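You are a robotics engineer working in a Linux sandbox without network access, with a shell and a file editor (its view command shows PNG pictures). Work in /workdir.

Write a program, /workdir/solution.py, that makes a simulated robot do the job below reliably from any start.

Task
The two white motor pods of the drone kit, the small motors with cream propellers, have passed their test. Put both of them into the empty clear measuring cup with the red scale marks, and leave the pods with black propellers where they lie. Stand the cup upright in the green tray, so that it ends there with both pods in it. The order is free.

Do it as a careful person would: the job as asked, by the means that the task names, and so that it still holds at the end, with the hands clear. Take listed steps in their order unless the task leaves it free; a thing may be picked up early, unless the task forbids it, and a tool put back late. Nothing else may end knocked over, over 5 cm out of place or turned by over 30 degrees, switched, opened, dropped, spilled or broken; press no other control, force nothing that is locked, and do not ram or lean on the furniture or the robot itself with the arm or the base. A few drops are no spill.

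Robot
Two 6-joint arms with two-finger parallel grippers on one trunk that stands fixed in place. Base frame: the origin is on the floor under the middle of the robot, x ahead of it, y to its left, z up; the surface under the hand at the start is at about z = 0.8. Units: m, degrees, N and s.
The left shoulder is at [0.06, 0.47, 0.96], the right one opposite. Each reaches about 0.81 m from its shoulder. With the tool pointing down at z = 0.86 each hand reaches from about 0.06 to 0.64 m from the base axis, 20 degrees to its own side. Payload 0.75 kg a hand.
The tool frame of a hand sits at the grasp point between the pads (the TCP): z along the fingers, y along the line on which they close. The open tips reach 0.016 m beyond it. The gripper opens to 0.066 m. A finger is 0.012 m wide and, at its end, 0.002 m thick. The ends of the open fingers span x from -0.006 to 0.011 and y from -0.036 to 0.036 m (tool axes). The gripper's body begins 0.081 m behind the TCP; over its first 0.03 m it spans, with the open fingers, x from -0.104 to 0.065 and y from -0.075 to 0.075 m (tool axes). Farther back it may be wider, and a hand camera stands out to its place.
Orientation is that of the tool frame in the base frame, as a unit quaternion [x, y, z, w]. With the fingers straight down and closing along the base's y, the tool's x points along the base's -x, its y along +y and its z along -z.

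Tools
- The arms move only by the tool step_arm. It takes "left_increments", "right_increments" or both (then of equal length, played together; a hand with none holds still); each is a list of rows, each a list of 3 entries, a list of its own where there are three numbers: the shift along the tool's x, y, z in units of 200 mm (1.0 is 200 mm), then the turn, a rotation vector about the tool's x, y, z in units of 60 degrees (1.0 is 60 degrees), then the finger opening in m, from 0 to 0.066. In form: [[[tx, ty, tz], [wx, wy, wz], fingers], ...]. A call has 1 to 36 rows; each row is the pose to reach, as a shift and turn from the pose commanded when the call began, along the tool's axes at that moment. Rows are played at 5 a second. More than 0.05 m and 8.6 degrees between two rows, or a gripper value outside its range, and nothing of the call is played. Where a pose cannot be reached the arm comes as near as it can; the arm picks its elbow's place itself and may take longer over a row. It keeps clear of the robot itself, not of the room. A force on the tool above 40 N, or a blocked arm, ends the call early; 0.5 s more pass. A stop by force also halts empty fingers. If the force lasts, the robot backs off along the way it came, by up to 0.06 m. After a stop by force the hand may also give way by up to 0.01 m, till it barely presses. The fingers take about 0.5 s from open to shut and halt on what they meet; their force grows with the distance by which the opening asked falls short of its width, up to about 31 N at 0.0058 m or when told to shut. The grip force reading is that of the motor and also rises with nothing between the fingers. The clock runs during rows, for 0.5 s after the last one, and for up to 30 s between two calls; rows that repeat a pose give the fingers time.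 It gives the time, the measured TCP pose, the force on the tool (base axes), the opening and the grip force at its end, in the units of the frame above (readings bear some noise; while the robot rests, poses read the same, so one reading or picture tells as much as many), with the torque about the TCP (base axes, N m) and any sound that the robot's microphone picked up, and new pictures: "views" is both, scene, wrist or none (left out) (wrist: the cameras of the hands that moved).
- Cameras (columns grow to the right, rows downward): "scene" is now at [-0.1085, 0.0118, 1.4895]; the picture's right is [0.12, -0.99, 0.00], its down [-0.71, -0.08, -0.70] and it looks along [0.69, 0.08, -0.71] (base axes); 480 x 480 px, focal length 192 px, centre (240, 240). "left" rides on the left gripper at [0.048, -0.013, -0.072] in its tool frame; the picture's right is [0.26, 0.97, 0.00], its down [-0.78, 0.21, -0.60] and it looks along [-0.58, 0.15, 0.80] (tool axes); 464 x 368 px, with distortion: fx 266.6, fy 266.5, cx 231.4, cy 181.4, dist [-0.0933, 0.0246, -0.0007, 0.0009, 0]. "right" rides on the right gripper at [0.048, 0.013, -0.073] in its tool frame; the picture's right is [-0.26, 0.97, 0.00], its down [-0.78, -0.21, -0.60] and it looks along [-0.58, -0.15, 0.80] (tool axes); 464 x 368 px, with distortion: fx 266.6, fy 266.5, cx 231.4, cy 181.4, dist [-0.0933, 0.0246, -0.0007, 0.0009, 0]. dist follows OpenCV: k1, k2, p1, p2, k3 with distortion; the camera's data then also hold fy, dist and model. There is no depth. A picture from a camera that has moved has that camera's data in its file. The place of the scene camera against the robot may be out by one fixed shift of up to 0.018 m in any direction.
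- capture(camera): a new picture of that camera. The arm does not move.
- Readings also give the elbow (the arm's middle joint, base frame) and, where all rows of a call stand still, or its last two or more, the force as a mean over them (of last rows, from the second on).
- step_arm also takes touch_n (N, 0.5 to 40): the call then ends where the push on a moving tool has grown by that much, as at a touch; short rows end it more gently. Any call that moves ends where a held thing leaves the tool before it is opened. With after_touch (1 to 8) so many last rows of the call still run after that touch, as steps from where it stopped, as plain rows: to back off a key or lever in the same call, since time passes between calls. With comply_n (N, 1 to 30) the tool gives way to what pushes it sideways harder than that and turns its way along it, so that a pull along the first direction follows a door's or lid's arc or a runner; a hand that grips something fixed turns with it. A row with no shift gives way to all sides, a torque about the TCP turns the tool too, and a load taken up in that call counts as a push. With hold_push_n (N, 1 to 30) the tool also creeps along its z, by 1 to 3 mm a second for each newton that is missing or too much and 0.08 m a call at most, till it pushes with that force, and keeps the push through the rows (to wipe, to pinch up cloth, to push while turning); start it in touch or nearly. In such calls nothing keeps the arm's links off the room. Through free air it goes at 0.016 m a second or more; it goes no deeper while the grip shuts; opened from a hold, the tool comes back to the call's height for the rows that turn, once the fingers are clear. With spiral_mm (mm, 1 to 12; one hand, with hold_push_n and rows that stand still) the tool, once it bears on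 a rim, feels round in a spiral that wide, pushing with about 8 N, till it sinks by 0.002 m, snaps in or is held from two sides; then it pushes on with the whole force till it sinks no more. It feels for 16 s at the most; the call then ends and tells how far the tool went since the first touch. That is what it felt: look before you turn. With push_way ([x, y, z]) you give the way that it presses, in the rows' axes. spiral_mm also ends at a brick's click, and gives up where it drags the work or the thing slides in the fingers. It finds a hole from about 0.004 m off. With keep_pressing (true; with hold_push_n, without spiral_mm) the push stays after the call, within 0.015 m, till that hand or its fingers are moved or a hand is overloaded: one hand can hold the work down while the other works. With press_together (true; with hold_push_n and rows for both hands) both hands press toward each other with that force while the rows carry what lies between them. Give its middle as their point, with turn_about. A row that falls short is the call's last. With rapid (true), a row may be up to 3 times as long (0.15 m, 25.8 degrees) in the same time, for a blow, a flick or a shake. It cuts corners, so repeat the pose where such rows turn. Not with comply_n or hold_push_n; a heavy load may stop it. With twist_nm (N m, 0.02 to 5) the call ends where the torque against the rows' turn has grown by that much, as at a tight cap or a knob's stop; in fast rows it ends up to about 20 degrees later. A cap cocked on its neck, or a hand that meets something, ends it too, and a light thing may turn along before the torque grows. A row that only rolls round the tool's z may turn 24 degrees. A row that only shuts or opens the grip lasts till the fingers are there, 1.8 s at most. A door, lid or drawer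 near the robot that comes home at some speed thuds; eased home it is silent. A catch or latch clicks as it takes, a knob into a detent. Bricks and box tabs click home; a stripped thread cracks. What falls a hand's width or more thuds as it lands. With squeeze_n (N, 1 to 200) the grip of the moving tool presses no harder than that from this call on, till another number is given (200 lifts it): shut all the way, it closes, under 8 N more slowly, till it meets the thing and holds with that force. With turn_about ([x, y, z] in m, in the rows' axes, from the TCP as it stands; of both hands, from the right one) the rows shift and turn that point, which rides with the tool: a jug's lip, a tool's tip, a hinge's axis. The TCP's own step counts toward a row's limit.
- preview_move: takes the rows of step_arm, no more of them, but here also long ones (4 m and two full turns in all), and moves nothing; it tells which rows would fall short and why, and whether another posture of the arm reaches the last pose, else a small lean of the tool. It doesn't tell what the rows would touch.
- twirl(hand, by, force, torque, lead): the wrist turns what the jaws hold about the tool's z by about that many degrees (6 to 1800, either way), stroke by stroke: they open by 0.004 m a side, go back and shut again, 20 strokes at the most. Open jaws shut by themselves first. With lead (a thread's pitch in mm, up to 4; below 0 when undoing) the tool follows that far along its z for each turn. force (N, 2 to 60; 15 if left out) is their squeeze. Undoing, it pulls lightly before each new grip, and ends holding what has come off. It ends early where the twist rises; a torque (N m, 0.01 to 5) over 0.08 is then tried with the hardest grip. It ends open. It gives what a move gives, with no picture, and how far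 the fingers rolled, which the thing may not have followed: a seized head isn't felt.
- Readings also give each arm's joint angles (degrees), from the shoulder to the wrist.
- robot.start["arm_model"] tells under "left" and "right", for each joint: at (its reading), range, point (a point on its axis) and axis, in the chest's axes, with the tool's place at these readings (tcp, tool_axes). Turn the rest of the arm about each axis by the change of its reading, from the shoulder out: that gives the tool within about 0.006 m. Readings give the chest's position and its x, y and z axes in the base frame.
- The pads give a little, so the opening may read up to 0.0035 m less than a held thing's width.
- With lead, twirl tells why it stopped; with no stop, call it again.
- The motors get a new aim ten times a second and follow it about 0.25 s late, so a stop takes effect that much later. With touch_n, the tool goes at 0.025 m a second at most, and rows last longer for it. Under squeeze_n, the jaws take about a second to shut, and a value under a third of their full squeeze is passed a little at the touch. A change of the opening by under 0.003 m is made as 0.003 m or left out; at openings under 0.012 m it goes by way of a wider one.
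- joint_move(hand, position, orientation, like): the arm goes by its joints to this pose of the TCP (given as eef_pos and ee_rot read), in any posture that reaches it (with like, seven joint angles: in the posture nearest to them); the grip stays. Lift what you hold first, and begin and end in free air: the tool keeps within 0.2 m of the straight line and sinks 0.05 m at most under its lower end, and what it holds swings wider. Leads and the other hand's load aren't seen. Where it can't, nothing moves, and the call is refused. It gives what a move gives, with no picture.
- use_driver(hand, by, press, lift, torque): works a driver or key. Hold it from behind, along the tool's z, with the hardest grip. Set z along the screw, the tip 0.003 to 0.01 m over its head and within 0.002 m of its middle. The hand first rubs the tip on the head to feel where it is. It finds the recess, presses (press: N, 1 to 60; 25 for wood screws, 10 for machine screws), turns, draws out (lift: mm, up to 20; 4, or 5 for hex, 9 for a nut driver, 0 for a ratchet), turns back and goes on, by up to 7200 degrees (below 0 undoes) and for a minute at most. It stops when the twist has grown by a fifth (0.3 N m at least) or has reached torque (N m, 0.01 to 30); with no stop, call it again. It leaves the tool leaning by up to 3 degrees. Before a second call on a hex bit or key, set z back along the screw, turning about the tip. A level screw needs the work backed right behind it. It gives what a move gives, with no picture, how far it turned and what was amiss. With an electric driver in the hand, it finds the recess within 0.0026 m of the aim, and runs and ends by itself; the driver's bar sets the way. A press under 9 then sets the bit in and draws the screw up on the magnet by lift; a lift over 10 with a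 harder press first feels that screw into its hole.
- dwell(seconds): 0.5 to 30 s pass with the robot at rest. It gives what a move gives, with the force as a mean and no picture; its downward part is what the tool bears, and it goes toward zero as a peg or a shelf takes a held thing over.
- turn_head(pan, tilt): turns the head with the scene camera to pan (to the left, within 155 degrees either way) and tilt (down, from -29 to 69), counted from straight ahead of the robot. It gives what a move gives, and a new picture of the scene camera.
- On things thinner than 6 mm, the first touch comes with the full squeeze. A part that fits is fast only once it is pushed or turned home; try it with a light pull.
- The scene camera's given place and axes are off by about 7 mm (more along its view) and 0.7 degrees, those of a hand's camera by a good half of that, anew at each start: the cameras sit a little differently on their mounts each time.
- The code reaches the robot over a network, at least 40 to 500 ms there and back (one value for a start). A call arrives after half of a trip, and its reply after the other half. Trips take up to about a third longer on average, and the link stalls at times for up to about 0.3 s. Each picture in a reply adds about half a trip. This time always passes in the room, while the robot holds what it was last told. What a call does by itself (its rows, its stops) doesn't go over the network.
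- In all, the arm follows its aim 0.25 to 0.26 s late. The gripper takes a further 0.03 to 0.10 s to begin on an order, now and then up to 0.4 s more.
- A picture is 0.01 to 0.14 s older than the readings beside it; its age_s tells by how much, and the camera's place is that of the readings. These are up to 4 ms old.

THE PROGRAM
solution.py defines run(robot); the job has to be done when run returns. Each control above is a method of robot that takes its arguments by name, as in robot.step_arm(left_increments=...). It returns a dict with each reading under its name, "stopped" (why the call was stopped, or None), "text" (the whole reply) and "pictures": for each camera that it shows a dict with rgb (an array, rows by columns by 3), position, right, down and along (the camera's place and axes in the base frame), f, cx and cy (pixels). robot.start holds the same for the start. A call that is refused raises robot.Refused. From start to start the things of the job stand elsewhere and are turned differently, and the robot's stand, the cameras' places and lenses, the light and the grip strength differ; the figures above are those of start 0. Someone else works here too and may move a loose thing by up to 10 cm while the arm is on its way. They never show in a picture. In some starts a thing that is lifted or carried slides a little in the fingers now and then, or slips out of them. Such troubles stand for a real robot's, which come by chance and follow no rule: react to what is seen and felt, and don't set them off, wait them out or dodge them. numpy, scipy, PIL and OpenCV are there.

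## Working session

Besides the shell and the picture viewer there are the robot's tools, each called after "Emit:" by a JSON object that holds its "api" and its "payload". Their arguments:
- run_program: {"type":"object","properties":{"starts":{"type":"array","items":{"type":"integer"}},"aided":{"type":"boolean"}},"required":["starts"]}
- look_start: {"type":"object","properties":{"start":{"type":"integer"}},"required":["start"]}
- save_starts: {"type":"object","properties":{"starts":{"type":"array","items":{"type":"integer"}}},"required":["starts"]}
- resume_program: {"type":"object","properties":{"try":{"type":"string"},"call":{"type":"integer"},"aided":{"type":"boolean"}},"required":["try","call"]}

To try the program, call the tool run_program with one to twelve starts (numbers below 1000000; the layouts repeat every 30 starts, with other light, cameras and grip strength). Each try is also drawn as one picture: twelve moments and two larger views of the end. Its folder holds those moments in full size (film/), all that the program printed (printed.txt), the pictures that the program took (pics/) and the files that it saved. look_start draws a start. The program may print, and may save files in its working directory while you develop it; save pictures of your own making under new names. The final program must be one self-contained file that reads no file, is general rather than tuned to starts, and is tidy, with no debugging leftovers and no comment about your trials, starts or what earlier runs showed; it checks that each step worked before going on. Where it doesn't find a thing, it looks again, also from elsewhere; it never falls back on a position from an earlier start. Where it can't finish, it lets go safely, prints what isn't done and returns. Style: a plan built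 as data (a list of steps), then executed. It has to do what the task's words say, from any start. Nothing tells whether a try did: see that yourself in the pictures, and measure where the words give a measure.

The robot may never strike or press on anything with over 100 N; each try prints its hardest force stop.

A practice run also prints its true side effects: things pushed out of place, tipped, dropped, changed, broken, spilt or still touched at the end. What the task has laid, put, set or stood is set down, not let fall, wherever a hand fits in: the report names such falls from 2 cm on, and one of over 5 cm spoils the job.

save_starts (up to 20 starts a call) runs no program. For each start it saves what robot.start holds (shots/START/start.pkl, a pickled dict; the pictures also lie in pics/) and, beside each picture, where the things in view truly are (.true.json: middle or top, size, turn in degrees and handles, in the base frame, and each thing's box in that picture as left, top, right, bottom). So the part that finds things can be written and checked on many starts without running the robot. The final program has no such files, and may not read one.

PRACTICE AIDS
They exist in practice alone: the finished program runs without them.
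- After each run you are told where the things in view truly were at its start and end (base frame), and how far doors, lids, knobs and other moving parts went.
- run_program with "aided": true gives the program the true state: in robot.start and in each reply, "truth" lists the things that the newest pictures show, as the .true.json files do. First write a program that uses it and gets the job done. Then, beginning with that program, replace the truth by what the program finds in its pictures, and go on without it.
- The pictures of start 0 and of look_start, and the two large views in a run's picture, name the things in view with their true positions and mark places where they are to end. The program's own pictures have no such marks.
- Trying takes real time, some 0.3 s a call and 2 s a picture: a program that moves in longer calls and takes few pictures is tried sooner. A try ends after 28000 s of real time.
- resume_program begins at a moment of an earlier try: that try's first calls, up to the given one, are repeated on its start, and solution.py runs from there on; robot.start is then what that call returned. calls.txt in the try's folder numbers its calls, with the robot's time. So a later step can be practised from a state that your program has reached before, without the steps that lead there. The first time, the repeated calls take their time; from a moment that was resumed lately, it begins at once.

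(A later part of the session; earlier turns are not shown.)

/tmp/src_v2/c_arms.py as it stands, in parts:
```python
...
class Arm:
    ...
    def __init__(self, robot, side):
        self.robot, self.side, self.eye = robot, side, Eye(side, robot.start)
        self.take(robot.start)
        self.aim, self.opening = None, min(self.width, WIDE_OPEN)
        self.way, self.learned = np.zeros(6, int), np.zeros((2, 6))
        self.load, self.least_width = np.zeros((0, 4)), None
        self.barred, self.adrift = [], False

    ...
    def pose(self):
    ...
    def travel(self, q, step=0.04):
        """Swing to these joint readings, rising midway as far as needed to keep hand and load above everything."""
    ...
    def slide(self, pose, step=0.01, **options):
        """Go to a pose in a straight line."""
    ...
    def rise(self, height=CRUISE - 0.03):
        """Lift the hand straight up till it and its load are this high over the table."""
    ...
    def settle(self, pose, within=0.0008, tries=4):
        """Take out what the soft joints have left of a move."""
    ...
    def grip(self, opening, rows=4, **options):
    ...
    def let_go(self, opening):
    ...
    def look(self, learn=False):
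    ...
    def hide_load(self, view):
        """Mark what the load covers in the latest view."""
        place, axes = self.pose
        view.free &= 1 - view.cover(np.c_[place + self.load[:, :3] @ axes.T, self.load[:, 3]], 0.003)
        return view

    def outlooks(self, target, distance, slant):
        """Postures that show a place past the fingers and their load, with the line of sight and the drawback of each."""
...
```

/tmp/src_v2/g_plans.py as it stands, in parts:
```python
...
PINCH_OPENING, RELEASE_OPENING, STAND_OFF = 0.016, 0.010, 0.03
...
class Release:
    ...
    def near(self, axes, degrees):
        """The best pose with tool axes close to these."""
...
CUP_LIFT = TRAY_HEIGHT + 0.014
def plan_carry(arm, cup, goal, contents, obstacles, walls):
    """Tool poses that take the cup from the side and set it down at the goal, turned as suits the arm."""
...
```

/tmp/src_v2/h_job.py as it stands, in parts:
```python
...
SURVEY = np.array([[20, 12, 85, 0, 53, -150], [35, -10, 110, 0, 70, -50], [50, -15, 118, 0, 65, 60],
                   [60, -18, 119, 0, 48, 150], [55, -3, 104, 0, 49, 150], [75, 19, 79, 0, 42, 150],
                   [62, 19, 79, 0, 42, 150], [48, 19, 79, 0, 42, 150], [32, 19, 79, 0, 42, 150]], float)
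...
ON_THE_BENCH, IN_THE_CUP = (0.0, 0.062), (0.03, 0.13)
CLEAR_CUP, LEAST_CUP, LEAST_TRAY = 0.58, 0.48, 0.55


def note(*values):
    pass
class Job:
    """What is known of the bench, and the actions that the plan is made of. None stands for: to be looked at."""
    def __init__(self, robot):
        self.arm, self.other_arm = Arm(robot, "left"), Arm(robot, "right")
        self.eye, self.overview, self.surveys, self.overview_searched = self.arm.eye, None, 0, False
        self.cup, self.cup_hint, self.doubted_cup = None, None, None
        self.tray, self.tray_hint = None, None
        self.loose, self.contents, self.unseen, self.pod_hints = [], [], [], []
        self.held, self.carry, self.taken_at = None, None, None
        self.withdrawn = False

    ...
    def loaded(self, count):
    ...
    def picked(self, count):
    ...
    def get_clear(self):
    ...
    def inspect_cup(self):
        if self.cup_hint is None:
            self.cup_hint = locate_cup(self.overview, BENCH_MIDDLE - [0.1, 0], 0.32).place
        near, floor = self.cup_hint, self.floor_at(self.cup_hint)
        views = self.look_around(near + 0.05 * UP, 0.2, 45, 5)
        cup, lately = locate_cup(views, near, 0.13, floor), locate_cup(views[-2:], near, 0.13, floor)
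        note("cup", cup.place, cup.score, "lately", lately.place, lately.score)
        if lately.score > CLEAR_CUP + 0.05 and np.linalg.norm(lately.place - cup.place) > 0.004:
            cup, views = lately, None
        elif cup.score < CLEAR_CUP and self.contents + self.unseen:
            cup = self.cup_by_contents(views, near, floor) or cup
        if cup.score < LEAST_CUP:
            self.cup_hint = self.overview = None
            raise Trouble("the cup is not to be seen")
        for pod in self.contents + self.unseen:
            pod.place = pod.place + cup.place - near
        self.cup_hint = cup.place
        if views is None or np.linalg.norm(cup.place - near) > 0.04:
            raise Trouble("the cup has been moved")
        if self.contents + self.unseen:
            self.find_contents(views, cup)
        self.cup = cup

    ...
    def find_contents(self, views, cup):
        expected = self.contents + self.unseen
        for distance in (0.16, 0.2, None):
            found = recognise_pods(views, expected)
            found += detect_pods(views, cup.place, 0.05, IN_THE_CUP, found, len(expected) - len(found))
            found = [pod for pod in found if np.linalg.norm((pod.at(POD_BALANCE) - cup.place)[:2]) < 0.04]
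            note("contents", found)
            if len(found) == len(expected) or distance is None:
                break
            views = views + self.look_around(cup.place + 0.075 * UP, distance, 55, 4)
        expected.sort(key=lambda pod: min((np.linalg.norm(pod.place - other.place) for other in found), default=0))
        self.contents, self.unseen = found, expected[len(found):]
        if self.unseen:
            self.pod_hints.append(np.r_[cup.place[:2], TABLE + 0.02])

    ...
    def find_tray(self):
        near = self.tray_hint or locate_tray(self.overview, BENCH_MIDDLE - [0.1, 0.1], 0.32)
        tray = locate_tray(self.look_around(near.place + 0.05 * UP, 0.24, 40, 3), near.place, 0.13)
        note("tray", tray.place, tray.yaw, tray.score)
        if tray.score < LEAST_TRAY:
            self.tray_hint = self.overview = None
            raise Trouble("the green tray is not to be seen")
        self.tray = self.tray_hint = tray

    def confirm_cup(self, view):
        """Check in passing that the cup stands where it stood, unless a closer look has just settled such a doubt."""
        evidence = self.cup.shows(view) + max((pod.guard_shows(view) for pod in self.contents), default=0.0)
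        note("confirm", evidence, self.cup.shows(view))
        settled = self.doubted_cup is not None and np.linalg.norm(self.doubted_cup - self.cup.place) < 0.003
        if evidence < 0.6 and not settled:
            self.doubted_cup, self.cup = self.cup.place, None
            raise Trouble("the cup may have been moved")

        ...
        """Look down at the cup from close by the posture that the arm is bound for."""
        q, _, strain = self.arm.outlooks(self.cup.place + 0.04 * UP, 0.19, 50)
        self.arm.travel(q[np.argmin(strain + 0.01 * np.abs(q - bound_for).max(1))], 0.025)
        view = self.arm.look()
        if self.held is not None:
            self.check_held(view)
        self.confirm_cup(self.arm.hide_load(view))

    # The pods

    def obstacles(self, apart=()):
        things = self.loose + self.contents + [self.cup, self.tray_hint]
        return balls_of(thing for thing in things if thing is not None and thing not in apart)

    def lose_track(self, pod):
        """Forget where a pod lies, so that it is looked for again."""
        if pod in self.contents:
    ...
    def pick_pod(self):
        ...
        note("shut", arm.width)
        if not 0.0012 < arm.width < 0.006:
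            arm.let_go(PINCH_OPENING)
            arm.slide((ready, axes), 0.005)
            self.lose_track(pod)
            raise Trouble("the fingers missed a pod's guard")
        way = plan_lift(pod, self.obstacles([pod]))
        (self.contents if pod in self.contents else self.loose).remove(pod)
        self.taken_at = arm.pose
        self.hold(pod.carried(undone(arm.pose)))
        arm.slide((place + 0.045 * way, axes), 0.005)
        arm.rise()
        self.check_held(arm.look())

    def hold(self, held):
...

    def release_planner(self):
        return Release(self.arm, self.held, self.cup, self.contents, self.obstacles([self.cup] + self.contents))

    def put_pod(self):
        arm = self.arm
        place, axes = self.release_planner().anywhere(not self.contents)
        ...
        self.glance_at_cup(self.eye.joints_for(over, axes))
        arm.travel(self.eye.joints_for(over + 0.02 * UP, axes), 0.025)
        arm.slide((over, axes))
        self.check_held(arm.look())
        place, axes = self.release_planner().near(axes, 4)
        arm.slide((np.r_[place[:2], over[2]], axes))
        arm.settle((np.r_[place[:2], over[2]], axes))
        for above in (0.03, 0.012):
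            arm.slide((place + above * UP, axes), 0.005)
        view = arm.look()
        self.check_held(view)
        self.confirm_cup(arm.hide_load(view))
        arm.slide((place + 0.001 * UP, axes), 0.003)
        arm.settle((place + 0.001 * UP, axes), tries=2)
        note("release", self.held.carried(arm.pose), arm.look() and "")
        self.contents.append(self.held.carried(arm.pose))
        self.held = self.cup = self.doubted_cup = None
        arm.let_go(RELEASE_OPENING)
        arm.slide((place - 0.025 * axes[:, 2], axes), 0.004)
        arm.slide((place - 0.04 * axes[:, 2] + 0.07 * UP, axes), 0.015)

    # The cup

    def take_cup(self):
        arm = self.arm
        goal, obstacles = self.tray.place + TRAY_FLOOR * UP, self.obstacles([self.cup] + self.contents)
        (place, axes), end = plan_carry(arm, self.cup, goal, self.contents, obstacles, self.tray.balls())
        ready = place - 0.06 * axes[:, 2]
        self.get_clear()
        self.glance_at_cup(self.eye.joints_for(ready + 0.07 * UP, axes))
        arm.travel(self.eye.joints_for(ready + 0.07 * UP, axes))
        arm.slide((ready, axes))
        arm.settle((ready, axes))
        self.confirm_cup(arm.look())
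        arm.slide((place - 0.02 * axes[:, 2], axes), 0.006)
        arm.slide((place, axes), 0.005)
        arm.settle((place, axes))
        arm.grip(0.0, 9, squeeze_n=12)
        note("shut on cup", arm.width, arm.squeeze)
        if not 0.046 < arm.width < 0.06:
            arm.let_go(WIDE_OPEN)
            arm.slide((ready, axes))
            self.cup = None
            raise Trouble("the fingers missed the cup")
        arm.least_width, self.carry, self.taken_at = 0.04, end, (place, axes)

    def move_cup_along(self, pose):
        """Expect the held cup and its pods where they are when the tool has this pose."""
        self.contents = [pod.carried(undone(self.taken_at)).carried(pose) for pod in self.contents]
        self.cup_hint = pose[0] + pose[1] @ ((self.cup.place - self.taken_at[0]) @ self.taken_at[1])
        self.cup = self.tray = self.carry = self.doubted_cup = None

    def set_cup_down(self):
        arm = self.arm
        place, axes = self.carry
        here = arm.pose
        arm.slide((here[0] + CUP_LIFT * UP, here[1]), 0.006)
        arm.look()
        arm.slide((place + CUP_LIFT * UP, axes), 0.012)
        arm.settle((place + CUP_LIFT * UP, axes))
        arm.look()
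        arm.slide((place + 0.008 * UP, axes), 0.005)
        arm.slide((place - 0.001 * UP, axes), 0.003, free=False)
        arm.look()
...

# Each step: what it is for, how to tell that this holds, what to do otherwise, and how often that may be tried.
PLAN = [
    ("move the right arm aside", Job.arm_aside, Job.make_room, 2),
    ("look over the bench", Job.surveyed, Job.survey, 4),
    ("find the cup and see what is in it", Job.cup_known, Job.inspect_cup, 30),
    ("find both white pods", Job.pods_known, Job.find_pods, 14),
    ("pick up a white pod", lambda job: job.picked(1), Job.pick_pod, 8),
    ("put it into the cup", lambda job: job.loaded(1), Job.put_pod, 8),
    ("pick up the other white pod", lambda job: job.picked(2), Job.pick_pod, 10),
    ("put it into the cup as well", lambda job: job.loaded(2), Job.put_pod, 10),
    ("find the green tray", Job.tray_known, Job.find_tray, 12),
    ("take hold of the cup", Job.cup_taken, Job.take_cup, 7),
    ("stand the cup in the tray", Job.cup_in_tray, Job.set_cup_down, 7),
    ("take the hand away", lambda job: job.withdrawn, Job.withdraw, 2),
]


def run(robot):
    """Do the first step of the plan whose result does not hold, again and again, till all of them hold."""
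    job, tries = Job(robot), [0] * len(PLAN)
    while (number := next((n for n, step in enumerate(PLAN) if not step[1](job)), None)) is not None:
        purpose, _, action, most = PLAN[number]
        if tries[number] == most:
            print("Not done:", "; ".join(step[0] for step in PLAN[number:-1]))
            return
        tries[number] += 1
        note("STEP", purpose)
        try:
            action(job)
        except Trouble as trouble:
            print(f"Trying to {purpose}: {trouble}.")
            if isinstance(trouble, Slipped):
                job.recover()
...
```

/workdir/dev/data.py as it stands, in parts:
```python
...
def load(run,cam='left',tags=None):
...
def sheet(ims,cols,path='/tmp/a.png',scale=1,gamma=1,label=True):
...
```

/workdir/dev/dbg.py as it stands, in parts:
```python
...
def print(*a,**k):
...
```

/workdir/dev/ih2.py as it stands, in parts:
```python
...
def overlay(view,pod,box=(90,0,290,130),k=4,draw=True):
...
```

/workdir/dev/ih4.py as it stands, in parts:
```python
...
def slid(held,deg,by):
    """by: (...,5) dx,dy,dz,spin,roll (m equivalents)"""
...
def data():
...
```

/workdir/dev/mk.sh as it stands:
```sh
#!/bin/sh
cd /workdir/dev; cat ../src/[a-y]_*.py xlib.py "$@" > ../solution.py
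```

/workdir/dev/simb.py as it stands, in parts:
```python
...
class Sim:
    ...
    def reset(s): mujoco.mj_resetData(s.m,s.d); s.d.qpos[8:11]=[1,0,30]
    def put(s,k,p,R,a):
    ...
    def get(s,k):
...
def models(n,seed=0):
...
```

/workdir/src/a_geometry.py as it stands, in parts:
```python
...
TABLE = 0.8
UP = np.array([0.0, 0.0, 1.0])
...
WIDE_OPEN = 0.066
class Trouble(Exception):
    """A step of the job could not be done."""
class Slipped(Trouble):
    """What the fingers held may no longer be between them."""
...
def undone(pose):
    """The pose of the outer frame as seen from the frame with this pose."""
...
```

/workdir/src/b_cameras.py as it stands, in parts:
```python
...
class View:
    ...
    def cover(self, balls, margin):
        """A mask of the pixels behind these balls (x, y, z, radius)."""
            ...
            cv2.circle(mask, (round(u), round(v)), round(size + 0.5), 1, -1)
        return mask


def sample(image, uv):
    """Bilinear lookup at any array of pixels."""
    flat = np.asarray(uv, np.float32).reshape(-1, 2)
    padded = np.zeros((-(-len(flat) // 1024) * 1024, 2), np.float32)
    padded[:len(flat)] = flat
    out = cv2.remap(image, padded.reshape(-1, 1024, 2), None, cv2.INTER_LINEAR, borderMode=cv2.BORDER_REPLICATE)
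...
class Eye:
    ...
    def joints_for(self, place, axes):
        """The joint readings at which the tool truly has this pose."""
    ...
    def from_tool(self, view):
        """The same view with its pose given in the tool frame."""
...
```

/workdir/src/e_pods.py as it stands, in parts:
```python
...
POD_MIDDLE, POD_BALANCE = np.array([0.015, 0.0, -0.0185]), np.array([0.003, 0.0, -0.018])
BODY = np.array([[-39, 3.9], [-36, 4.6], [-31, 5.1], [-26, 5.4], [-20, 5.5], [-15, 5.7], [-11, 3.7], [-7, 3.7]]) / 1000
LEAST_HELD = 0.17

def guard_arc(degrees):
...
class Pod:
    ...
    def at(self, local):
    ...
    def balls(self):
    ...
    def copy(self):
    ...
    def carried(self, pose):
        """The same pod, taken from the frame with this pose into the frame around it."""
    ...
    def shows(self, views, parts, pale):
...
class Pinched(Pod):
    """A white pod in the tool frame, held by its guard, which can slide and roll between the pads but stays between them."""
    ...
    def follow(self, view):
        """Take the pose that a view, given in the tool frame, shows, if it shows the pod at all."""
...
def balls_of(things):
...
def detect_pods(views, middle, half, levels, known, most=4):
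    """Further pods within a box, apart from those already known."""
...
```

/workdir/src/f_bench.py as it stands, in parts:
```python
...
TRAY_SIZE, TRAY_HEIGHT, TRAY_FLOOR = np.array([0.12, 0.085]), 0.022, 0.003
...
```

```bash
cd /workdir/dev; cat > c7.py <<'EOF'
from ih4 import *
ims=[];lab=[]
for run,prior,seq in data():
    if run[:3]!='016' and '45' not in run and '33' not in run: continue
    h=Pinched(prior); o=[]; print(run,h.pinched,(h.place*1e3).round(1),(h.at(guard_arc(h.pinched))*1e3).round(1))
    for n,v,hub,z in seq:
        h.follow(v); print('   ',n,'s%.2f'%h.score,((h.place-hub)*1e3).round(1),'pivot',(h.at(guard_arc(h.pinched))*1e3).round(1))
        if (run,n) in (('016_start34',70),('016_start34',115),('016_start41',157),('016_start46',68),('018_start45',153),('018_start33',162)): ims.append(overlay(v,h,(70,0,290,150),3)); lab.append(f'{run} {n}')
sheet(ims,3,label=lab,gamma=.8,scale=.85)
EOF
python c7.py
```

```text
016_start0 -49.0 [22.2 -2.  35.4] [0.1 0.  9.6]
    70 s0.22 [1.2 0.1 2.3] pivot [ 0.2 -0.   9.3]
    73 s0.27 [-0.3 -0.6  1.7] pivot [ 0.4 -0.1  9.1]
    79 s0.19 [ 0.7 -0.8  0.8] pivot [ 0.5 -0.3  8.8]
016_start0 -45.0 [19.7 -2.  39.8] [-0.1  0.  12.1]
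    156 s0.54 [ 1.   0.5 -0.1] pivot [-0.8  0.1 12.2]
    161 s0.44 [ 1.4 -0.1 -1.4] pivot [-0.8  0.  12. ]
    169 s0.35 [ 1.8 -0.4 -1.3] pivot [-1.   0.  11.9]
016_start34 -55.0 [29.2 -2.  24.8] [-1.5 -0.  10.2]
    65 s0.43 [3.  3.9 1.3] pivot [ 2.4 -0.2  9.8]
    70 s0.39 [ 2.8 -0.5 -3.1] pivot [ 2.5 -0.2  9.4]
    77 s0.33 [ 3.7 -0.9 -3. ] pivot [ 2.4 -0.3  9. ]
016_start34 -38.0 [24.9 -2.  35.9] [-0.   0.  12.8]
    111 s0.49 [-2.4  3.9 -0.5] pivot [-4.  -0.1 12.7]
    115 s0.43 [ 0.9 -1.4 -6.1] pivot [-3.9 -0.1 12.5]
    123 s0.37 [ 1.6 -1.5 -5.8] pivot [-3.6 -0.3 12.3]
016_start41 -55.0 [26.6 -2.  24.2] [-2.7  0.   7. ]
    115 s0.43 [4.6 6.8 0.8] pivot [1.3 0.1 7.1]
    118 s0.38 [1.2 0.7 4. ] pivot [ 2.2 -0.2  7.4]
    123 s0.35 [1.  1.5 4.3] pivot [ 2.3 -0.3  7.4]
016_start41 -36.0 [25.7 -2.  35.2] [ 0.  -0.  12.9]
    153 s0.50 [-2.9  7.   2.6] pivot [-2.7  0.2 13. ]
    157 s0.45 [ 4.4  2.  -0.2] pivot [-2.9  0.3 13. ]
    163 s0.36 [ 4.7  2.4 -0. ] pivot [-2.9  0.3 13. ]
016_start46 -51.0 [30.5 -2.  25.4] [-0.   0.  10.4]
    63 s0.41 [1.2 0.6 1. ] pivot [ 0.7 -0.  10.1]
    68 s0.17 [-1.7 -0.4 -0.7] pivot [-0.8 -0.   9.8]
    76 s0.19 [-0.8 -0.5 -1.3] pivot [-1.   0.   9.7]
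016_start46 -46.0 [23.3 -2.  36.1] [-0.2  0.  11.5]
    136 s0.52 [0.4 0.5 1. ] pivot [-0.8  0.  11.3]
    141 s0.40 [-0.1 -0.4 -1.2] pivot [-0.5 -0.1 11. ]
    148 s0.33 [ 0.1 -0.4 -1.6] pivot [-0.4 -0.2 10.7]
018_start33 -47.0 [25.1 -2.  34.6] [-0.2  0.  11.9]
    59 s0.24 [0.  0.4 1. ] pivot [-0.4  0.  11.7]
    62 s0.41 [-0.1 -0.5 -0.1] pivot [-0.4  0.  11.6]
    66 s0.33 [ 0.4 -0.6  0.2] pivot [ 0.1 -0.  11.7]
    71 s0.30 [ 0.  -0.6 -0.7] pivot [ 0.2 -0.1 11.7]
018_start33 -43.0 [20.6 -2.  39.6] [ 0.   0.  12.5]
    108 s0.42 [ 0.2 -0.4  2.1] pivot [-2.4  0.  12.4]
    110 s0.29 [-0.8 -0.9  1.4] pivot [-2.6 -0.  12. ]
    113 s0.28 [-1.  -1.2  0.4] pivot [-2.5 -0.1 11.7]
    121 s0.25 [-0.7 -0.8  0.6] pivot [-2.7 -0.1 11.6]
018_start33 -47.0 [23.3 -2.  35.5] [-0.  -0.  10.7]
    149 s0.40 [ 0.4 -1.3 -1.3] pivot [ 1.  -0.2 10.3]
    152 s0.45 [ 0.5  0.  -1.2] pivot [ 3.2 -0.2 10.6]
    156 s0.34 [ 1.2  0.5 -3. ] pivot [ 3.  -0.2 10.8]
    162 s0.37 [ 0.9  0.5 -3.1] pivot [ 3.6 -0.3 11.1]
018_start45 -51.0 [25.4 -2.  32.6] [-0.2 -0.  10.3]
    88 s0.25 [ 0.1 -0.7 -0.1] pivot [-0.2  0.2 10.3]
    91 s0.46 [0.4 0.  1.1] pivot [ 1.1  0.2 10.3]
    95 s0.40 [ 0.4 -0.   0.4] pivot [ 0.6  0.2 10. ]
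    103 s0.38 [0.7 0.3 0. ] pivot [0.5 0.1 9.6]
018_start45 -50.0 [16.9 -2.  39.7] [-0.   0.  10.2]
    139 s0.55 [-0.4 -0.2  1.3] pivot [-0.4 -0.1  9.9]
    141 s0.38 [ 0.6 -0.4  1.1] pivot [ 0.1 -0.1  9.7]
    145 s0.41 [-1.   0.2  1.5] pivot [ 0.3 -0.3  9.4]
    153 s0.15 [-1.1 -0.   0.8] pivot [ 0.3 -0.3  9.4]
```

View /tmp/a.png

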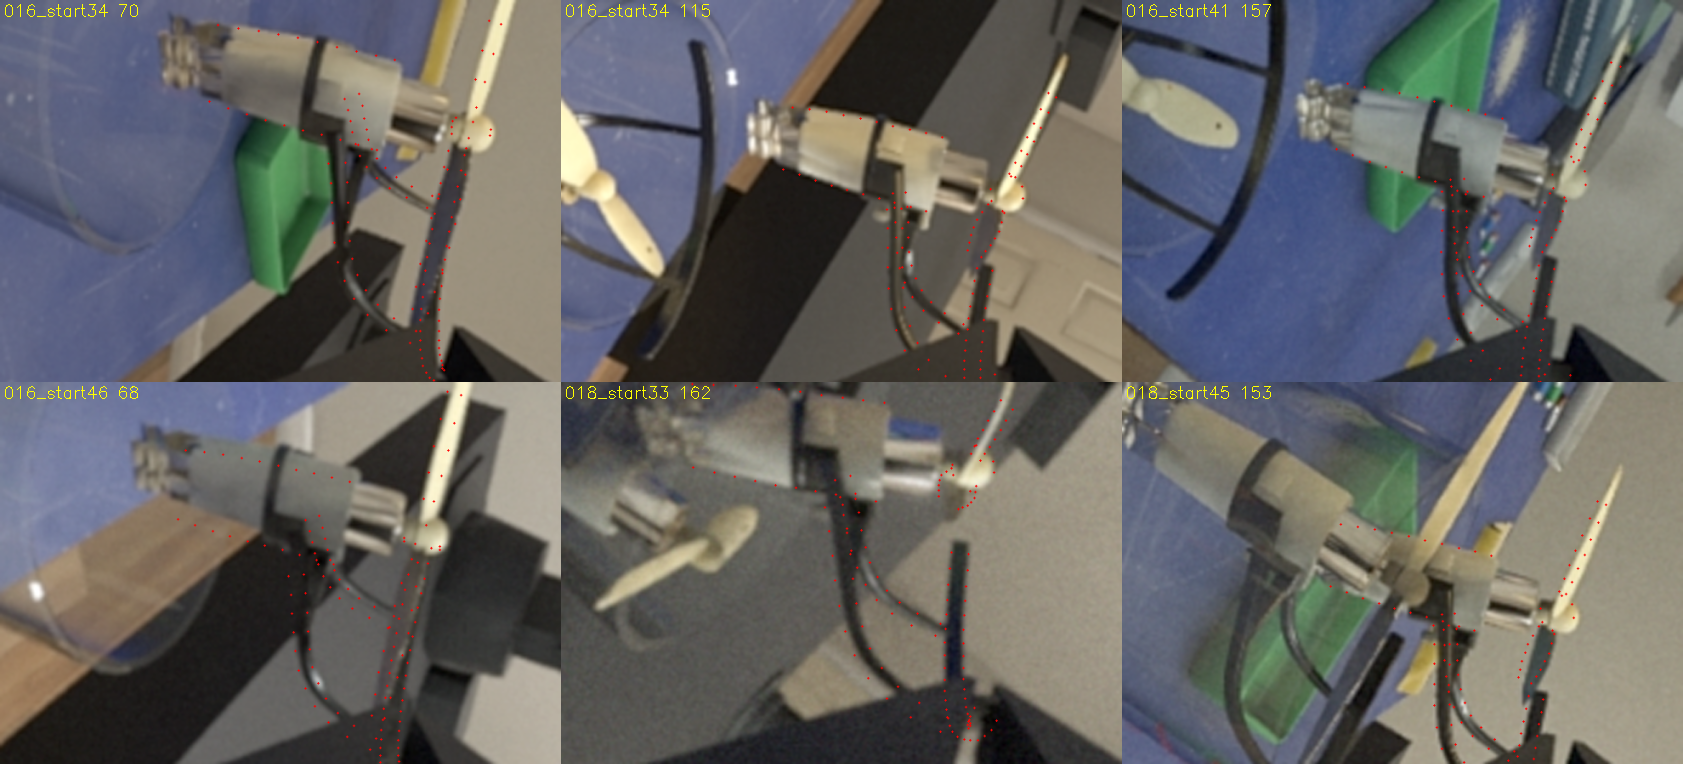

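```bash
cd /workdir; python - <<'EOF'
def sub(f,a,b):
    s=open(f).read(); assert s.count(a)==1,(f,a,s.count(a)); open(f,'w').write(s.replace(a,b))
def between(f,a,b,new):
    s=open(f).read(); i=s.index(a); j=s.index(b,i) if b else len(s); open(f,'w').write(s[:i]+new+s[j:])
sub('src/e_pods.py','LEAST_HELD = 0.17','LEAST_HELD = 0.2')
f='src/b_cameras.py'
sub(f,'''        return mask


def sample''','''        return mask

    def hide(self, balls):
        self.free &= 1 - self.cover(balls, 0.003)
        return self


def sample''')
f='src/c_arms.py'
sub(f,'''        view.free &= 1 - view.cover(np.c_[place + self.load[:, :3] @ axes.T, self.load[:, 3]], 0.003)
        return view
''','''        return view.hide(np.c_[place + self.load[:, :3] @ axes.T, self.load[:, 3]])
''')
sub(f,'''                self.load, self.least_width = np.zeros((0, 4)), None
                raise Slipped("something slipped out of the fingers")''','''                self.least_width = None
                raise Slipped("the fingers have closed further")''')
f='src/h_job.py'
sub(f,'''CLEAR_CUP, LEAST_CUP, LEAST_TRAY = 0.58, 0.48, 0.55
''','''CLEAR_CUP, LEAST_CUP, LEAST_TRAY = 0.58, 0.48, 0.55
LEAST_PINCH, LEAST_CUP_GRIP = 0.001, 0.04
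IN_PASSING, AT_A_GLANCE = 1, 2
''')
sub(f,'''        self.cup, self.cup_hint, self.doubted_cup = None, None, None
        self.tray, self.tray_hint = None, None
''','''        self.cup, self.cup_hint, self.cup_doubt = None, None, 0
        self.tray, self.tray_hint, self.tray_doubt = None, None, False
''')
sub(f,'''        self.cup_hint = cup.place
        if views is None''','''        self.cup_hint, self.cup_doubt = cup.place, self.cup_doubt * (np.linalg.norm(cup.place - near) < 0.004)
        if views is None''')
sub(f,'''            found += detect_pods(views, cup.place, 0.05, IN_THE_CUP, found, len(expected) - len(found))
            found = [pod for pod in found if np.linalg.norm((pod.at(POD_BALANCE) - cup.place)[:2]) < 0.04]
''','''            found += detect_pods(views, cup.place, 0.07, IN_THE_CUP, found, len(expected) - len(found))
            found = [pod for pod in found if np.linalg.norm((pod.at(POD_BALANCE) - cup.place)[:2]) < 0.05
                     and pod.at(POD_BALANCE)[2] > TABLE + 0.03]
''')
sub(f,'''        self.tray = self.tray_hint = tray
''','''        self.tray_doubt &= bool(np.linalg.norm(tray.place - near.place) < 0.008)
        self.tray = self.tray_hint = tray
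''')
between(f,'    def confirm_cup(self, view):','    # The pods','''    def confirm_cup(self, view, care):
        """Check that the cup stands where it stood. A doubt calls for a better look, which settles doubts of its kind."""
        evidence = self.cup.shows(self.arm.hide_load(view).hide(balls_of(self.contents)))
        note("confirm", evidence, care)
        if evidence < 0.66 and care > self.cup_doubt:
            self.cup, self.cup_doubt = self.cup if care == IN_PASSING else None, care
            raise Trouble("the cup may have been moved")

    def glance_at_cup(self, bound_for):
        """Look down at the cup from close by the posture that the arm is bound for."""
        self.get_clear()
        q, _, strain = self.arm.outlooks(self.cup.place + 0.04 * UP, 0.19, 50)
        self.arm.travel(q[np.argmin(strain + 0.01 * np.abs(q - bound_for).max(1))], 0.025)
        view = self.arm.look()
        if self.held is not None:
            self.check_held(view)
            if self.held.score < LEAST_HELD:
                raise Slipped("the pod does not show in the fingers")
        self.confirm_cup(view, AT_A_GLANCE)

''')
between(f,'        self.taken_at = arm.pose\n','    def release_planner','''        self.taken_at, self.held = arm.pose, Pinched(pod.carried(undone(arm.pose)))
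        arm.load, arm.least_width = self.held.balls(), LEAST_PINCH
        arm.slide((place + 0.045 * way, axes), 0.005)
        arm.rise()
        self.follow_held(arm.look())

    def follow_held(self, view):
        """See how the pod now sits in the fingers, and tell how far it has slid."""
        before = self.held.copy()
        self.held.follow(self.eye.from_tool(view))
        self.arm.load = self.held.balls()
        note("held", self.held.carried(self.arm.pose), "was", before.carried(self.arm.pose), self.held.score, self.arm.width)
        return np.linalg.norm(self.arm.load - before.balls(), axis=1).max()

    def check_held(self, view):
        if self.follow_held(view) > 0.003:
            raise Trouble("the pod has slid in the fingers")

    def check_pod_and_cup(self):
        view = self.arm.look()
        self.check_held(view)
        self.confirm_cup(view, IN_PASSING)

''')
between(f,'        arm.slide((over, axes))\n','    # The cup','''        arm.slide((over, axes))
        self.check_pod_and_cup()
        place, axes = self.release_planner().near(axes, 4)
        arm.slide((np.r_[place[:2], over[2]], axes))
        arm.settle((np.r_[place[:2], over[2]], axes))
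        for above in (0.03, 0.012):
            arm.slide((place + above * UP, axes), 0.005)
        self.check_pod_and_cup()
        arm.slide((place + 0.001 * UP, axes), 0.003)
        arm.settle((place + 0.001 * UP, axes), tries=2)
        note("release", self.held.carried(arm.pose))
        self.contents.append(self.held.carried(arm.pose))
        self.held, self.cup, self.cup_doubt = None, None, 0
        self.leave_pod((place, axes))

    def leave_pod(self, pose):
        self.arm.let_go(RELEASE_OPENING)
        self.arm.slide((pose[0] - 0.025 * pose[1][:, 2], pose[1]), 0.004)
        self.arm.slide((pose[0] - 0.04 * pose[1][:, 2] + 0.07 * UP, pose[1]), 0.015)

    def expect_pod_below(self):
        """The held pod has left the fingers here: have it looked for on the bench, and in the cup if that is near."""
        pod, self.held = self.held.carried(self.arm.pose), None
        self.pod_hints = [np.r_[pod.at(POD_MIDDLE)[:2], TABLE + 0.02]]
        if np.linalg.norm((pod.at(POD_MIDDLE) - self.cup_hint)[:2]) < 0.08:
            self.unseen, self.cup = self.unseen + [pod], None

    def put_pod_back(self):
        arm, (place, axes) = self.arm, self.taken_at
        arm.least_width = None
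        arm.rise()
        arm.travel(self.eye.joints_for(place + 0.08 * UP, axes), 0.025)
        arm.slide((place + 0.012 * UP, axes), 0.005)
        self.expect_pod_below()
        self.leave_pod((place + 0.012 * UP, axes))

''')
between(f,'    def take_cup(self):','# Each step:','''    def take_cup(self):
        arm = self.arm
        goal, obstacles = self.tray.place + TRAY_FLOOR * UP, self.obstacles([self.cup] + self.contents)
        (place, axes), end = plan_carry(arm, self.cup, goal, self.contents, obstacles, self.tray.balls())
        ready = place - 0.06 * axes[:, 2]
        self.glance_at_cup(self.eye.joints_for(ready + 0.07 * UP, axes))
        arm.travel(self.eye.joints_for(ready + 0.07 * UP, axes))
        arm.slide((ready, axes))
        arm.settle((ready, axes))
        self.confirm_cup(arm.look(), IN_PASSING)
        arm.slide((place - 0.02 * axes[:, 2], axes), 0.006)
        arm.slide((place, axes), 0.005)
        arm.settle((place, axes))
        arm.grip(0.0, 9, squeeze_n=12)
        note("shut on cup", arm.width, arm.squeeze)
        if not 0.046 < arm.width < 0.06:
            self.cup = None
            self.leave_cup((place, axes))
            raise Trouble("the fingers missed the cup")
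        arm.least_width, self.carry, self.taken_at = LEAST_CUP_GRIP, end, (place, axes)

    def carried_pods(self, pose):
        """The pods in the held cup when the tool has this pose."""
        return [pod.carried(undone(self.taken_at)).carried(pose) for pod in self.contents]

    def expect_cup_at(self, pose):
        """The held cup leaves the fingers with the tool at this pose: have it and the tray looked at again."""
        self.contents = self.carried_pods(pose)
        self.cup_hint = pose[0] + pose[1] @ ((self.cup.place - self.taken_at[0]) @ self.taken_at[1])
        self.cup, self.cup_doubt, self.tray, self.carry = None, 0, None, None

    def leave_cup(self, pose):
        self.arm.let_go(WIDE_OPEN)
        self.arm.slide((pose[0] - 0.06 * pose[1][:, 2], pose[1]), 0.006)
        self.arm.rise()

    def carry_cup_over(self, pose):
        arm, (place, axes) = self.arm, self.arm.pose
        arm.slide((np.r_[place[:2], self.taken_at[0][2] + CUP_LIFT], axes), 0.006)
        arm.slide((pose[0] + CUP_LIFT * UP, pose[1]), 0.012)
        arm.settle((pose[0] + CUP_LIFT * UP, pose[1]))

    def lower_cup(self, pose):
        self.arm.slide((pose[0] + 0.008 * UP, pose[1]), 0.005)
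        self.arm.slide((pose[0] - 0.001 * UP, pose[1]), 0.003, free=False)
        self.expect_cup_at(pose)
        self.leave_cup(pose)

    def stand_cup_in_tray(self):
        self.carry_cup_over(self.carry)
        evidence = self.tray.shows(self.arm.look().hide(balls_of(self.carried_pods(self.arm.pose))))
        note("tray below", evidence)
        if evidence < 0.6 and not self.tray_doubt:
            self.tray_doubt = True
            self.put_back()
            raise Trouble("the tray may have been moved")
        self.lower_cup(self.carry)

    # Ending, and mishaps

    def withdraw(self):
        self.arm.rise()
        self.arm.travel(SURVEY[0] * [1, 1, 1, 1, 1, 0])
        self.withdrawn = True

    def put_back(self):
        """Set down whatever the hand holds where it was taken."""
        if self.carry is not None:
            self.carry_cup_over(self.taken_at)
            self.lower_cup(self.taken_at)
        elif self.held is not None:
            self.put_pod_back()

    def recover(self):
        """Take stock when the load may have slipped out. A pod can hang on although the fingers read shut."""
        arm, (place, axes) = self.arm, self.arm.pose
        if self.carry is not None:
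            self.expect_cup_at((np.r_[place[:2], self.taken_at[0][2]], axes))
            self.leave_cup((place, axes))
        elif self.held is not None:
            self.follow_held(arm.look())
            if self.held.score < LEAST_HELD and arm.width > LEAST_PINCH:
                self.put_pod_back()
            elif self.held.score < LEAST_HELD:
                self.expect_pod_below()
                arm.let_go(RELEASE_OPENING)

    def attempt(self, purpose, action):
        """Do an action; if it fails, say why and leave things so that the plan can go on."""
        try:
            action(self)
        except self.arm.robot.Refused as refusal:
            print(f"Trying to {purpose}: a move was refused ({refusal}).")
            self.arm.adrift = True
        except Trouble as trouble:
            print(f"Trying to {purpose}: {trouble}.")
            if isinstance(trouble, Slipped):
                self.attempt("take stock", Job.recover)


''')
between(f,'# Each step:',None,'''# Each step: what it is for, how to tell that this holds, what to do otherwise, and how often that may be tried.
PLAN = [
    ("move the right arm aside", Job.arm_aside, Job.make_room, 3),
    ("look over the bench", Job.surveyed, Job.survey, 4),
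    ("find the cup and see what is in it", Job.cup_known, Job.inspect_cup, 40),
    ("find both white pods", Job.pods_known, Job.find_pods, 16),
    ("pick up a white pod", lambda job: job.picked(1), Job.pick_pod, 10),
    ("put it into the cup", lambda job: job.loaded(1), Job.put_pod, 25),
    ("pick up the other white pod", lambda job: job.picked(2), Job.pick_pod, 12),
    ("put it into the cup as well", lambda job: job.loaded(2), Job.put_pod, 30),
    ("find the green tray", Job.tray_known, Job.find_tray, 14),
    ("take hold of the cup", Job.cup_taken, Job.take_cup, 12),
    ("stand the cup in the tray", Job.cup_in_tray, Job.stand_cup_in_tray, 8),
    ("take the hand away", lambda job: job.withdrawn, Job.withdraw, 3),
]


def run(robot):
    """Do the first step of the plan whose result does not hold, again and again, till all of them hold."""
    job, tries = Job(robot), [0] * len(PLAN)
    while (number := next((n for n, step in enumerate(PLAN) if not step[1](job)), None)) is not None:
        purpose, _, action, most = PLAN[number]
        if tries[number] == most:
            job.attempt("put down what is held", Job.put_back)
            job.attempt("take the hand away", Job.withdraw)
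            print(f"Not done: could not {purpose}, nor do the steps after that.")
            return
        tries[number] += 1
        note("STEP", purpose)
        job.attempt(purpose, action)
    print("Both white pods are in the cup, and the cup stands in the tray.")
''')
EOF
cat dev/simb.py | head -120; cat dev/sime.py | head -60
```

```text
import mujoco
from podgeo import *
def xml(mu=0.6,rg=0.0,wall=0.0,propl=30.3,n=24,soft=0.004,thick=1.0,hf=2e-5):
    f=lambda v:' '.join('%.6f'%x for x in np.ravel(v))
    cap=lambda a,b,r,m:f'<geom type="capsule" fromto="{f(np.r_[a,b]/1000)}" size="{r/1000}" mass="{m}"/>'
    quat=lambda R:f(Rotation.from_matrix(R).as_quat()[[3,0,1,2]])
    a=np.radians(np.linspace(-54.5,54.5,8)); arc=np.c_[34*np.cos(a),34*np.sin(a),0*a]
    t=np.linspace(0,1,5)[:,None]
    st=(1-t)**3*np.array([1,4.2,-19.6])+3*t*(1-t)**2*np.array([8.3,8.9,-17.2])+3*t*t*(1-t)*np.array([26.8,14.5,-18.2])+t**3*np.array([30,15.4,2.3])
    g=''.join(cap(p,q,1.0+rg,4e-5) for c in (st,st*[1,-1,1]) for p,q in zip(c,c[1:]))
    g+=''.join(cap(p,q,0.9+rg,3e-5) for c in (arc+[0,0,1.7],arc+[0,0,3.4]) for p,q in zip(c,c[1:]))
    g+=cap([0,0,-17],[0,0,-26],5.5+rg,0.0022)+cap([0,0,-26],[0,0,-38],4.1+rg,0.0007)+cap([0,0,-7],[0,0,-14],3.5+rg,0.0012)
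    blades=''.join(f'<geom type="box" pos="{f(turn(2,A)@[propl/2000+.001,0,0])}" quat="{quat(turn(2,A)@turn(0,14))}" size="{propl/2000-.001} .0027 {thick*0.0007}" mass="0.00015"/>' for A in (0,180))
    pod=lambda k:f'<body name="p{k}" pos="{.2+.1*k} 0 .05"><freejoint/>{g}<body pos="0 0 -.001"><joint type="hinge" axis="0 0 1" damping="2e-7" frictionloss="{hf}" armature="1e-8"/>{blades}<geom type="sphere" size=".0023" mass="5e-5"/></body></body>'
    fv=lambda sg:f([[sx*h,sg*y,z] for z,h,ys in ((0,.006,(0,.002)),(-.048,.0235,(.003,.021))) for sx in (-1,1) for y in ys])
    fing=lambda m,k:f'<body gravcomp="1" pos="{-1-k} 0 1"><freejoint/><inertial pos="0 0 0" mass="100" diaginertia="10 10 10"/><geom type="mesh" mesh="{m}" contype="0" conaffinity="2" friction="1.0 .005 .0001"/></body>'
    w=''
    for i in range(n):
        A=360*i/n; r=(22.8+2.6-wall+0.8)/1000
        w+=f'<geom type="box" pos="{f(turn(2,A)@[r,0,.04])}" quat="{quat(turn(2,A)@turn(1,3.72))}" size=".0008 {0.029*np.tan(np.pi/n):.5f} .04" mass="0.0008"/>'
    return f'''<mujoco><option timestep="0.0015" cone="elliptic" impratio="3" integrator="implicitfast" iterations="15" tolerance="1e-6"/><default><geom friction="{mu} 0.005 0.0001" solref="{soft} 1" solimp="0.95 0.99 0.001" contype="3"/></default>
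<asset><mesh name="fa" vertex="{fv(1)}"/><mesh name="fb" vertex="{fv(-1)}"/></asset><worldbody><geom contype="1" type="plane" size="1 1 .1"/><body name="cup" pos="0 0 0.0001"><geom type="cylinder" size=".0236 .0012" pos="0 0 .0012" mass="0.004"/>{w}</body>{pod(0)}{pod(1)}{fing("fa",0)}{fing("fb",1)}</worldbody></mujoco>'''
class Sim:
    def __init__(s,**kw): s.m=mujoco.MjModel.from_xml_string(xml(**kw)); s.d=mujoco.MjData(s.m)
    def reset(s): mujoco.mj_resetData(s.m,s.d); s.d.qpos[8:11]=[1,0,30]
    def put(s,k,p,R,a):
        o=8*k; s.d.qpos[o:o+3]=p; mujoco.mju_mat2Quat(s.d.qpos[o+3:o+7],np.ravel(R)); s.d.qpos[o+7]=a; s.d.qvel[7*k:7+7*k]=0
    def get(s,k):
        o=8*k; R=np.zeros(9); mujoco.mju_quat2Mat(R,s.d.qpos[o+3:o+7]); return s.d.qpos[o:o+3].copy(),R.reshape(3,3),s.d.qpos[o+7]
    def touching(s,k):
        mujoco.mj_kinematics(s.m,s.d); mujoco.mj_collision(s.m,s.d)
        if not s.d.ncon: return False
        b=s.m.geom_bodyid[s.d.contact.geom]; return ((b==2+2*k)|(b==3+2*k)).any()
    def lower(s,k,p,R,a):
        s.put(k,[p[0],p[1],0.14],R,a)
        for z in np.arange(0.135,0.0,-0.0012):
            s.d.qpos[8*k+2]=z
            if s.touching(k): return z+0.0012
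    def run(s,t=0.6): mujoco.mj_step(s.m,s.d,int(t/0.0015))
    def shake(s,rng,n=4,amp=1.0):
        for i in range(n):
            s.m.opt.gravity[:]=[0,0,-9.81]+rng.normal(0,amp,3); s.run(0.04)
        s.m.opt.gravity[:]=[0,0,-9.81]; s.run(0.08)
    def centre(s,k):
        p,R,_=s.get(k); return (p+R@[.015,0,-.0185])*1000
    def com(s,k):
        p,R,_=s.get(k); return (p+R@[.003,0,-.018])*1000
    def desc(s,k):
        p,R,a=s.get(k); return 'hub %s lean %3d lowaz %4d yaw %4d prop %3d c %s'%((p*1000).round(0),np.degrees(np.arccos(R[2,2])),np.degrees(np.arctan2(-R[2,1],-R[2,0])),yaw_of(R),(np.degrees(a)+90)%180-90,s.centre(k).round(0))
def yaw_of(R): return np.degrees(np.arctan2(R[1,0]-R[0,1],R[0,0]+R[1,1]))
def leaned(lx,ly):
    """lean vector (degrees) toward the low side, in the pod frame"""
    return spin(np.radians([-ly,lx,0.0]))

def models(n,seed=0):
    r=np.random.default_rng(seed)
    return [Sim(mu=r.uniform(.4,1.0),rg=r.uniform(-.1,.6),wall=r.uniform(-.2,.7),propl=r.uniform(29.5,31),thick=r.uniform(.8,2),hf=np.exp(r.uniform(np.log(3e-6),np.log(1e-4)))) for _ in range(n)]
def hand(S,p,R,phi,half):
    z=R@[np.cos(np.radians(phi)),np.sin(np.radians(phi)),0]; y=R[:,2]; T=np.stack([np.cross(y,z),y,z],1)
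    tip=p+R@[.0227,-.0253,.0026]+z*.004; q=np.zeros(4); mujoco.mju_mat2Quat(q,T.ravel())
    for j,sg in enumerate((1,-1)): S.d.qpos[16+7*j:23+7*j]=np.r_[tip+sg*half*y,q]
    S.d.qvel[14:]=0; return y,z
def away(S):
    S.d.qpos[16:19]=[-1,0,1]; S.d.qpos[23:26]=[-2,0,1]; S.d.qvel[14:]=0
def blocked(S,k):
    mujoco.mj_kinematics(S.m,S.d); mujoco.mj_collision(S.m,S.d)
    if not S.d.ncon: return False
    b=S.m.geom_bodyid[S.d.contact.geom]; mine=(b==2+2*k)|(b==3+2*k)|(b>=6)
    return (mine[:,0]!=mine[:,1]).any()
def drop(S,k,rng,yaw,lx,ly,x,y,a,phi=90,gap=0.003,base=(0,0),noise=1.0,low=0):
    Y=turn(2,yaw); R=spin(rng.normal(0,.03*noise,3))@Y@leaned(lx,ly); p=(Y@[x/1000,y/1000,0])[:2]+base+rng.normal(0,.001*noise,2)
    a=np.radians(a+rng.normal(0,4*noise)); S.put(k,[*p,0.135],R,a); yy,zz=hand(S,np.r_[p,0.135],R,phi,0.0045); ix=[8*k+2,18,25]; z=0.135
    while z>low and not blocked(S,k): S.d.qpos[ix]-=0.0012; z-=0.0012
    z+=0.0012+gap*rng.uniform(0.1,1); S.put(k,[*p,z],R,a); hand(S,np.r_[p,z],R,phi,0.0024)
    S.d.qvel[14:17]=yy*.03; S.d.qvel[20:23]=-yy*.03; S.run(0.07); S.d.qvel[14:]=0; S.run(0.1)
    S.d.qvel[14:17]=S.d.qvel[20:23]=-zz*.04; S.run(0.4); away(S); S.run(0.15); return z
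if __name__=='__main__':
    M=models(10); rng=np.random.default_rng(0); t=time.time()
    for off in ((-10.5,-2.5),(-8,1.5)):
      for S in M:
        S.reset(); z=drop(S,0,rng,0,3.8,21.7,*off,48,102); print(round(z,3),S.desc(0))
    print(time.time()-t)
from simc import *
def balls(a):
    t=np.radians(np.linspace(-55,55,25)); arc=np.c_[34*np.cos(t),34*np.sin(t),2.6+0*t,1.2+0*t]
    B=pod_balls(); r=np.r_[np.linspace(-28.3,-5,8),np.linspace(5,28.3,8)]
    return np.r_[arc,B[46:],np.c_[r*np.cos(a),r*np.sin(a),-1+0*r,2.2+0*r]]
G=np.arange(-90,91.); GX,GY=np.meshgrid(G,G,indexing='ij'); RAD=np.array([1.2,2.2,4,5.8])
def plan(others,a,phi,yaws,margin=0.5,sig=1.2,wc=0.5):
    d=np.hypot(GX,GY); H=[]
    for r in RAD+margin:
        h=np.where(d<28-r,(d+r-22.8)/.065,np.where(d<29+r,80+np.sqrt(np.maximum(r*r-np.maximum(abs(d-28.5)-.5,0)**2,0))*.8,0))
        for b in others:
            s=(r+b[3])**2-(GX-b[0])**2-(GY-b[1])**2; h=np.where(s>0,np.maximum(h,b[2]+.8*np.sqrt(abs(s))),h)
        H.append(h)
    H=np.array(H,np.float32); Wn=np.lib.stride_tricks.sliding_window_view(H,(35,35),(1,2))
    z=np.array([np.cos(np.radians(phi)),np.sin(np.radians(phi)),0]); x=np.cross(UP,z); tip=np.array([22.7,-25.3,2.6])+4*z
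    F=np.array([[*(tip-b*z+s*(5+.365*b)*x-(5.5+.35*b)*UP),1.2] for b in (1,4,7,10,14,18,24) for s in (-1,-.5,0,.5,1)])
    B=np.r_[balls(a),F]; cls=np.abs(B[:,3:]-RAD).argmin(1); com=np.array([3,0,-18.]); best=(1e9,)
    g=np.arange(-17,18.); gx,gy=np.meshgrid(g,g,indexing='ij')
    for lx in np.arange(-32,33,8):
      for ly in np.arange(6,47,8):
        L=leaned(lx,ly)
        if (L@z)[2]>-0.21: continue
        for yaw in yaws:
            R=turn(2,yaw)@L; P=(B[:,:3]-com)@R.T; i=np.rint(P[:,:2]).astype(int)+90-17
            h=(Wn[cls,i[:,0],i[:,1]]-P[:,2,None,None].astype(np.float32)).max(0); c=R@[12,0,-.5]
            s=cv2.GaussianBlur(h,(0,0),sig)+wc*c[2]+np.maximum(np.hypot(gx+c[0],gy+c[1])-14,0)+np.maximum(np.hypot(gx,gy)-14,0); k=np.unravel_index(s.argmin(),s.shape)
            if s[k]<best[0]: hub=np.r_[gx[k],gy[k],cv2.GaussianBlur(h,(0,0),sig)[k]]-R@com; best=(s[k],yaw,lx,ly,*(turn(2,-yaw)@hub))
    return best
def trial2(S,rng,props,phis,noise=1.0,u0=None,show=False,yaws=np.arange(-180,180,10),**kw):
    S.reset(); u=u0 or plan([],np.radians(props[0]),phis[0],[0],**kw); drop(S,0,rng,*u[1:6],props[0],phis[0],noise=noise); one=S.desc(0)
    if height(S,0)>78: return 110
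    p,R,a=S.get(0); B=balls(a); B[:,:3]=B[:,:3]@R.T+p*1000+rng.normal(0,.4,3)
    v=plan(B,np.radians(props[1]),phis[1],yaws,**kw); z=drop(S,1,rng,*v[1:6],props[1],phis[1],noise=noise); S.shake(rng); h=max(height(S,0),height(S,1))
    if show: print('%3d'%h,np.round(u[1:]).astype(int),one,'|',np.round(v).astype(int),'rel %3d'%(z*1000),S.desc(1))
    return h
if __name__=='__main__':
    M=models(40,5); rng=np.random.default_rng(1); t=time.time(); order=sys.argv[1]
    pr=[PROP[k] for k in order]; ph=[PHI[k] for k in order]
    h=[trial2(S,rng,pr,ph,show=i<5) for i,S in enumerate(M)]; print(order,np.sort(h).round().astype(int),time.time()-t)
    if order=='AB': h=[trial2(S,rng,pr,ph,show=i<5,u0=(0,0,-16,20,-13.5,2.2,0)) for i,S in enumerate(M)]; print('fixed first',np.sort(h).round().astype(int))
    else: h=[trial2(S,rng,rng.uniform(-90,90,2),ph) for i,S in enumerate(M*2)]; print('random',np.sort(h).round().astype(int))
```

```bash
cd /workdir/dev; cat > d1.py <<'EOF'
from simb import *
import pickle
rng=np.random.default_rng(0); M=models(8); out=[]
for i in range(160):
    S=M[i%8]; S.reset(); S.put(0,[.4,0,.12],Rotation.random(random_state=rng).as_matrix(),np.radians(rng.choice([-34,55])))
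    S.d.qvel[:3]=rng.normal(0,.08,3); S.d.qvel[3:6]=rng.normal(0,3,3); S.run(1.6); p,R,a=S.get(0); out.append((p-[.4,0,0],R,np.degrees(a)))
pickle.dump(out,open('/tmp/rest.pkl','wb'))
U=np.array([o[1][2] for o in out]); left=np.ones(len(U),bool)
while left.any():
    c=((U@U.T>np.cos(.3))&left).sum(1)*left; k=c.argmax(); m=(U@U[k]>np.cos(.3))&left; left&=~m
    print(m.sum(),U[m].mean(0).round(2),'hub z',np.mean([out[i][0][2] for i in np.flatnonzero(m)]).round(3))
print(np.percentile([np.linalg.norm(o[0][:2]) for o in out],[50,90,100]))
EOF
python d1.py; grep -A5 "pods at" ../runs/018_start45/out.txt | head -8; cat > d2.py <<'EOF'
from ih import *
N=pickle.load(open('../runs/018_start45/eye.pkl','rb'))['notes']
for d in next(v for n,v in N if v[0]=='pods at')[2]: print(d['white'],d['axes'][2].round(2),d['place'])
EOF
python d2.py
```

```text
66 [ 0.73 -0.69 -0.  ] hub z 0.006
45 [ 0.73  0.68 -0.  ] hub z 0.006
32 [-0.8  0.   0.6] hub z 0.027
11 [-0.17  0.78  0.55] hub z 0.025
2 [-0.44 -0.67  0.6 ] hub z 0.027
1 [ 0.09  0.   -1.  ] hub z 0.003
1 [ 0.97 -0.15 -0.16] hub z 0.003
1 [0.12 0.87 0.47] hub z 0.022
1 [ 0.28 -0.88  0.39] hub z 0.019
[0.0357 0.0613 0.1289]
45 t87 pods at [0.54  0.378 0.82 ] []
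60 t121 pods at [0.54  0.378 0.82 ] []
60 t121 STEP find both white pods
73 t152 pods at [0.608 0.086 0.82 ] 
      <W hub [0.6301 0.1238 0.8041] z [-0.    1.   -0.09] b 54 s 0.47>
      <b hub [0.6343 0.0414 0.804 ] z [-0.12 -0.99 -0.1 ] b 50 s 0.44>
      <W hub [0.5733 0.0614 0.8213] z [0.78 0.47 0.41] b -38 s 0.40>
      <b hub [0.5898 0.1222 0.8054] z [ 0.95  0.31 -0.03] b 50 s 0.39>
```

```bash
cd /workdir/dev; ./mk.sh dbg.py; python -c "import ast;ast.parse(open('../solution.py').read())"; python -c "
exec(open('mod.py').read()); print('ok')"
```

```text
ok
```

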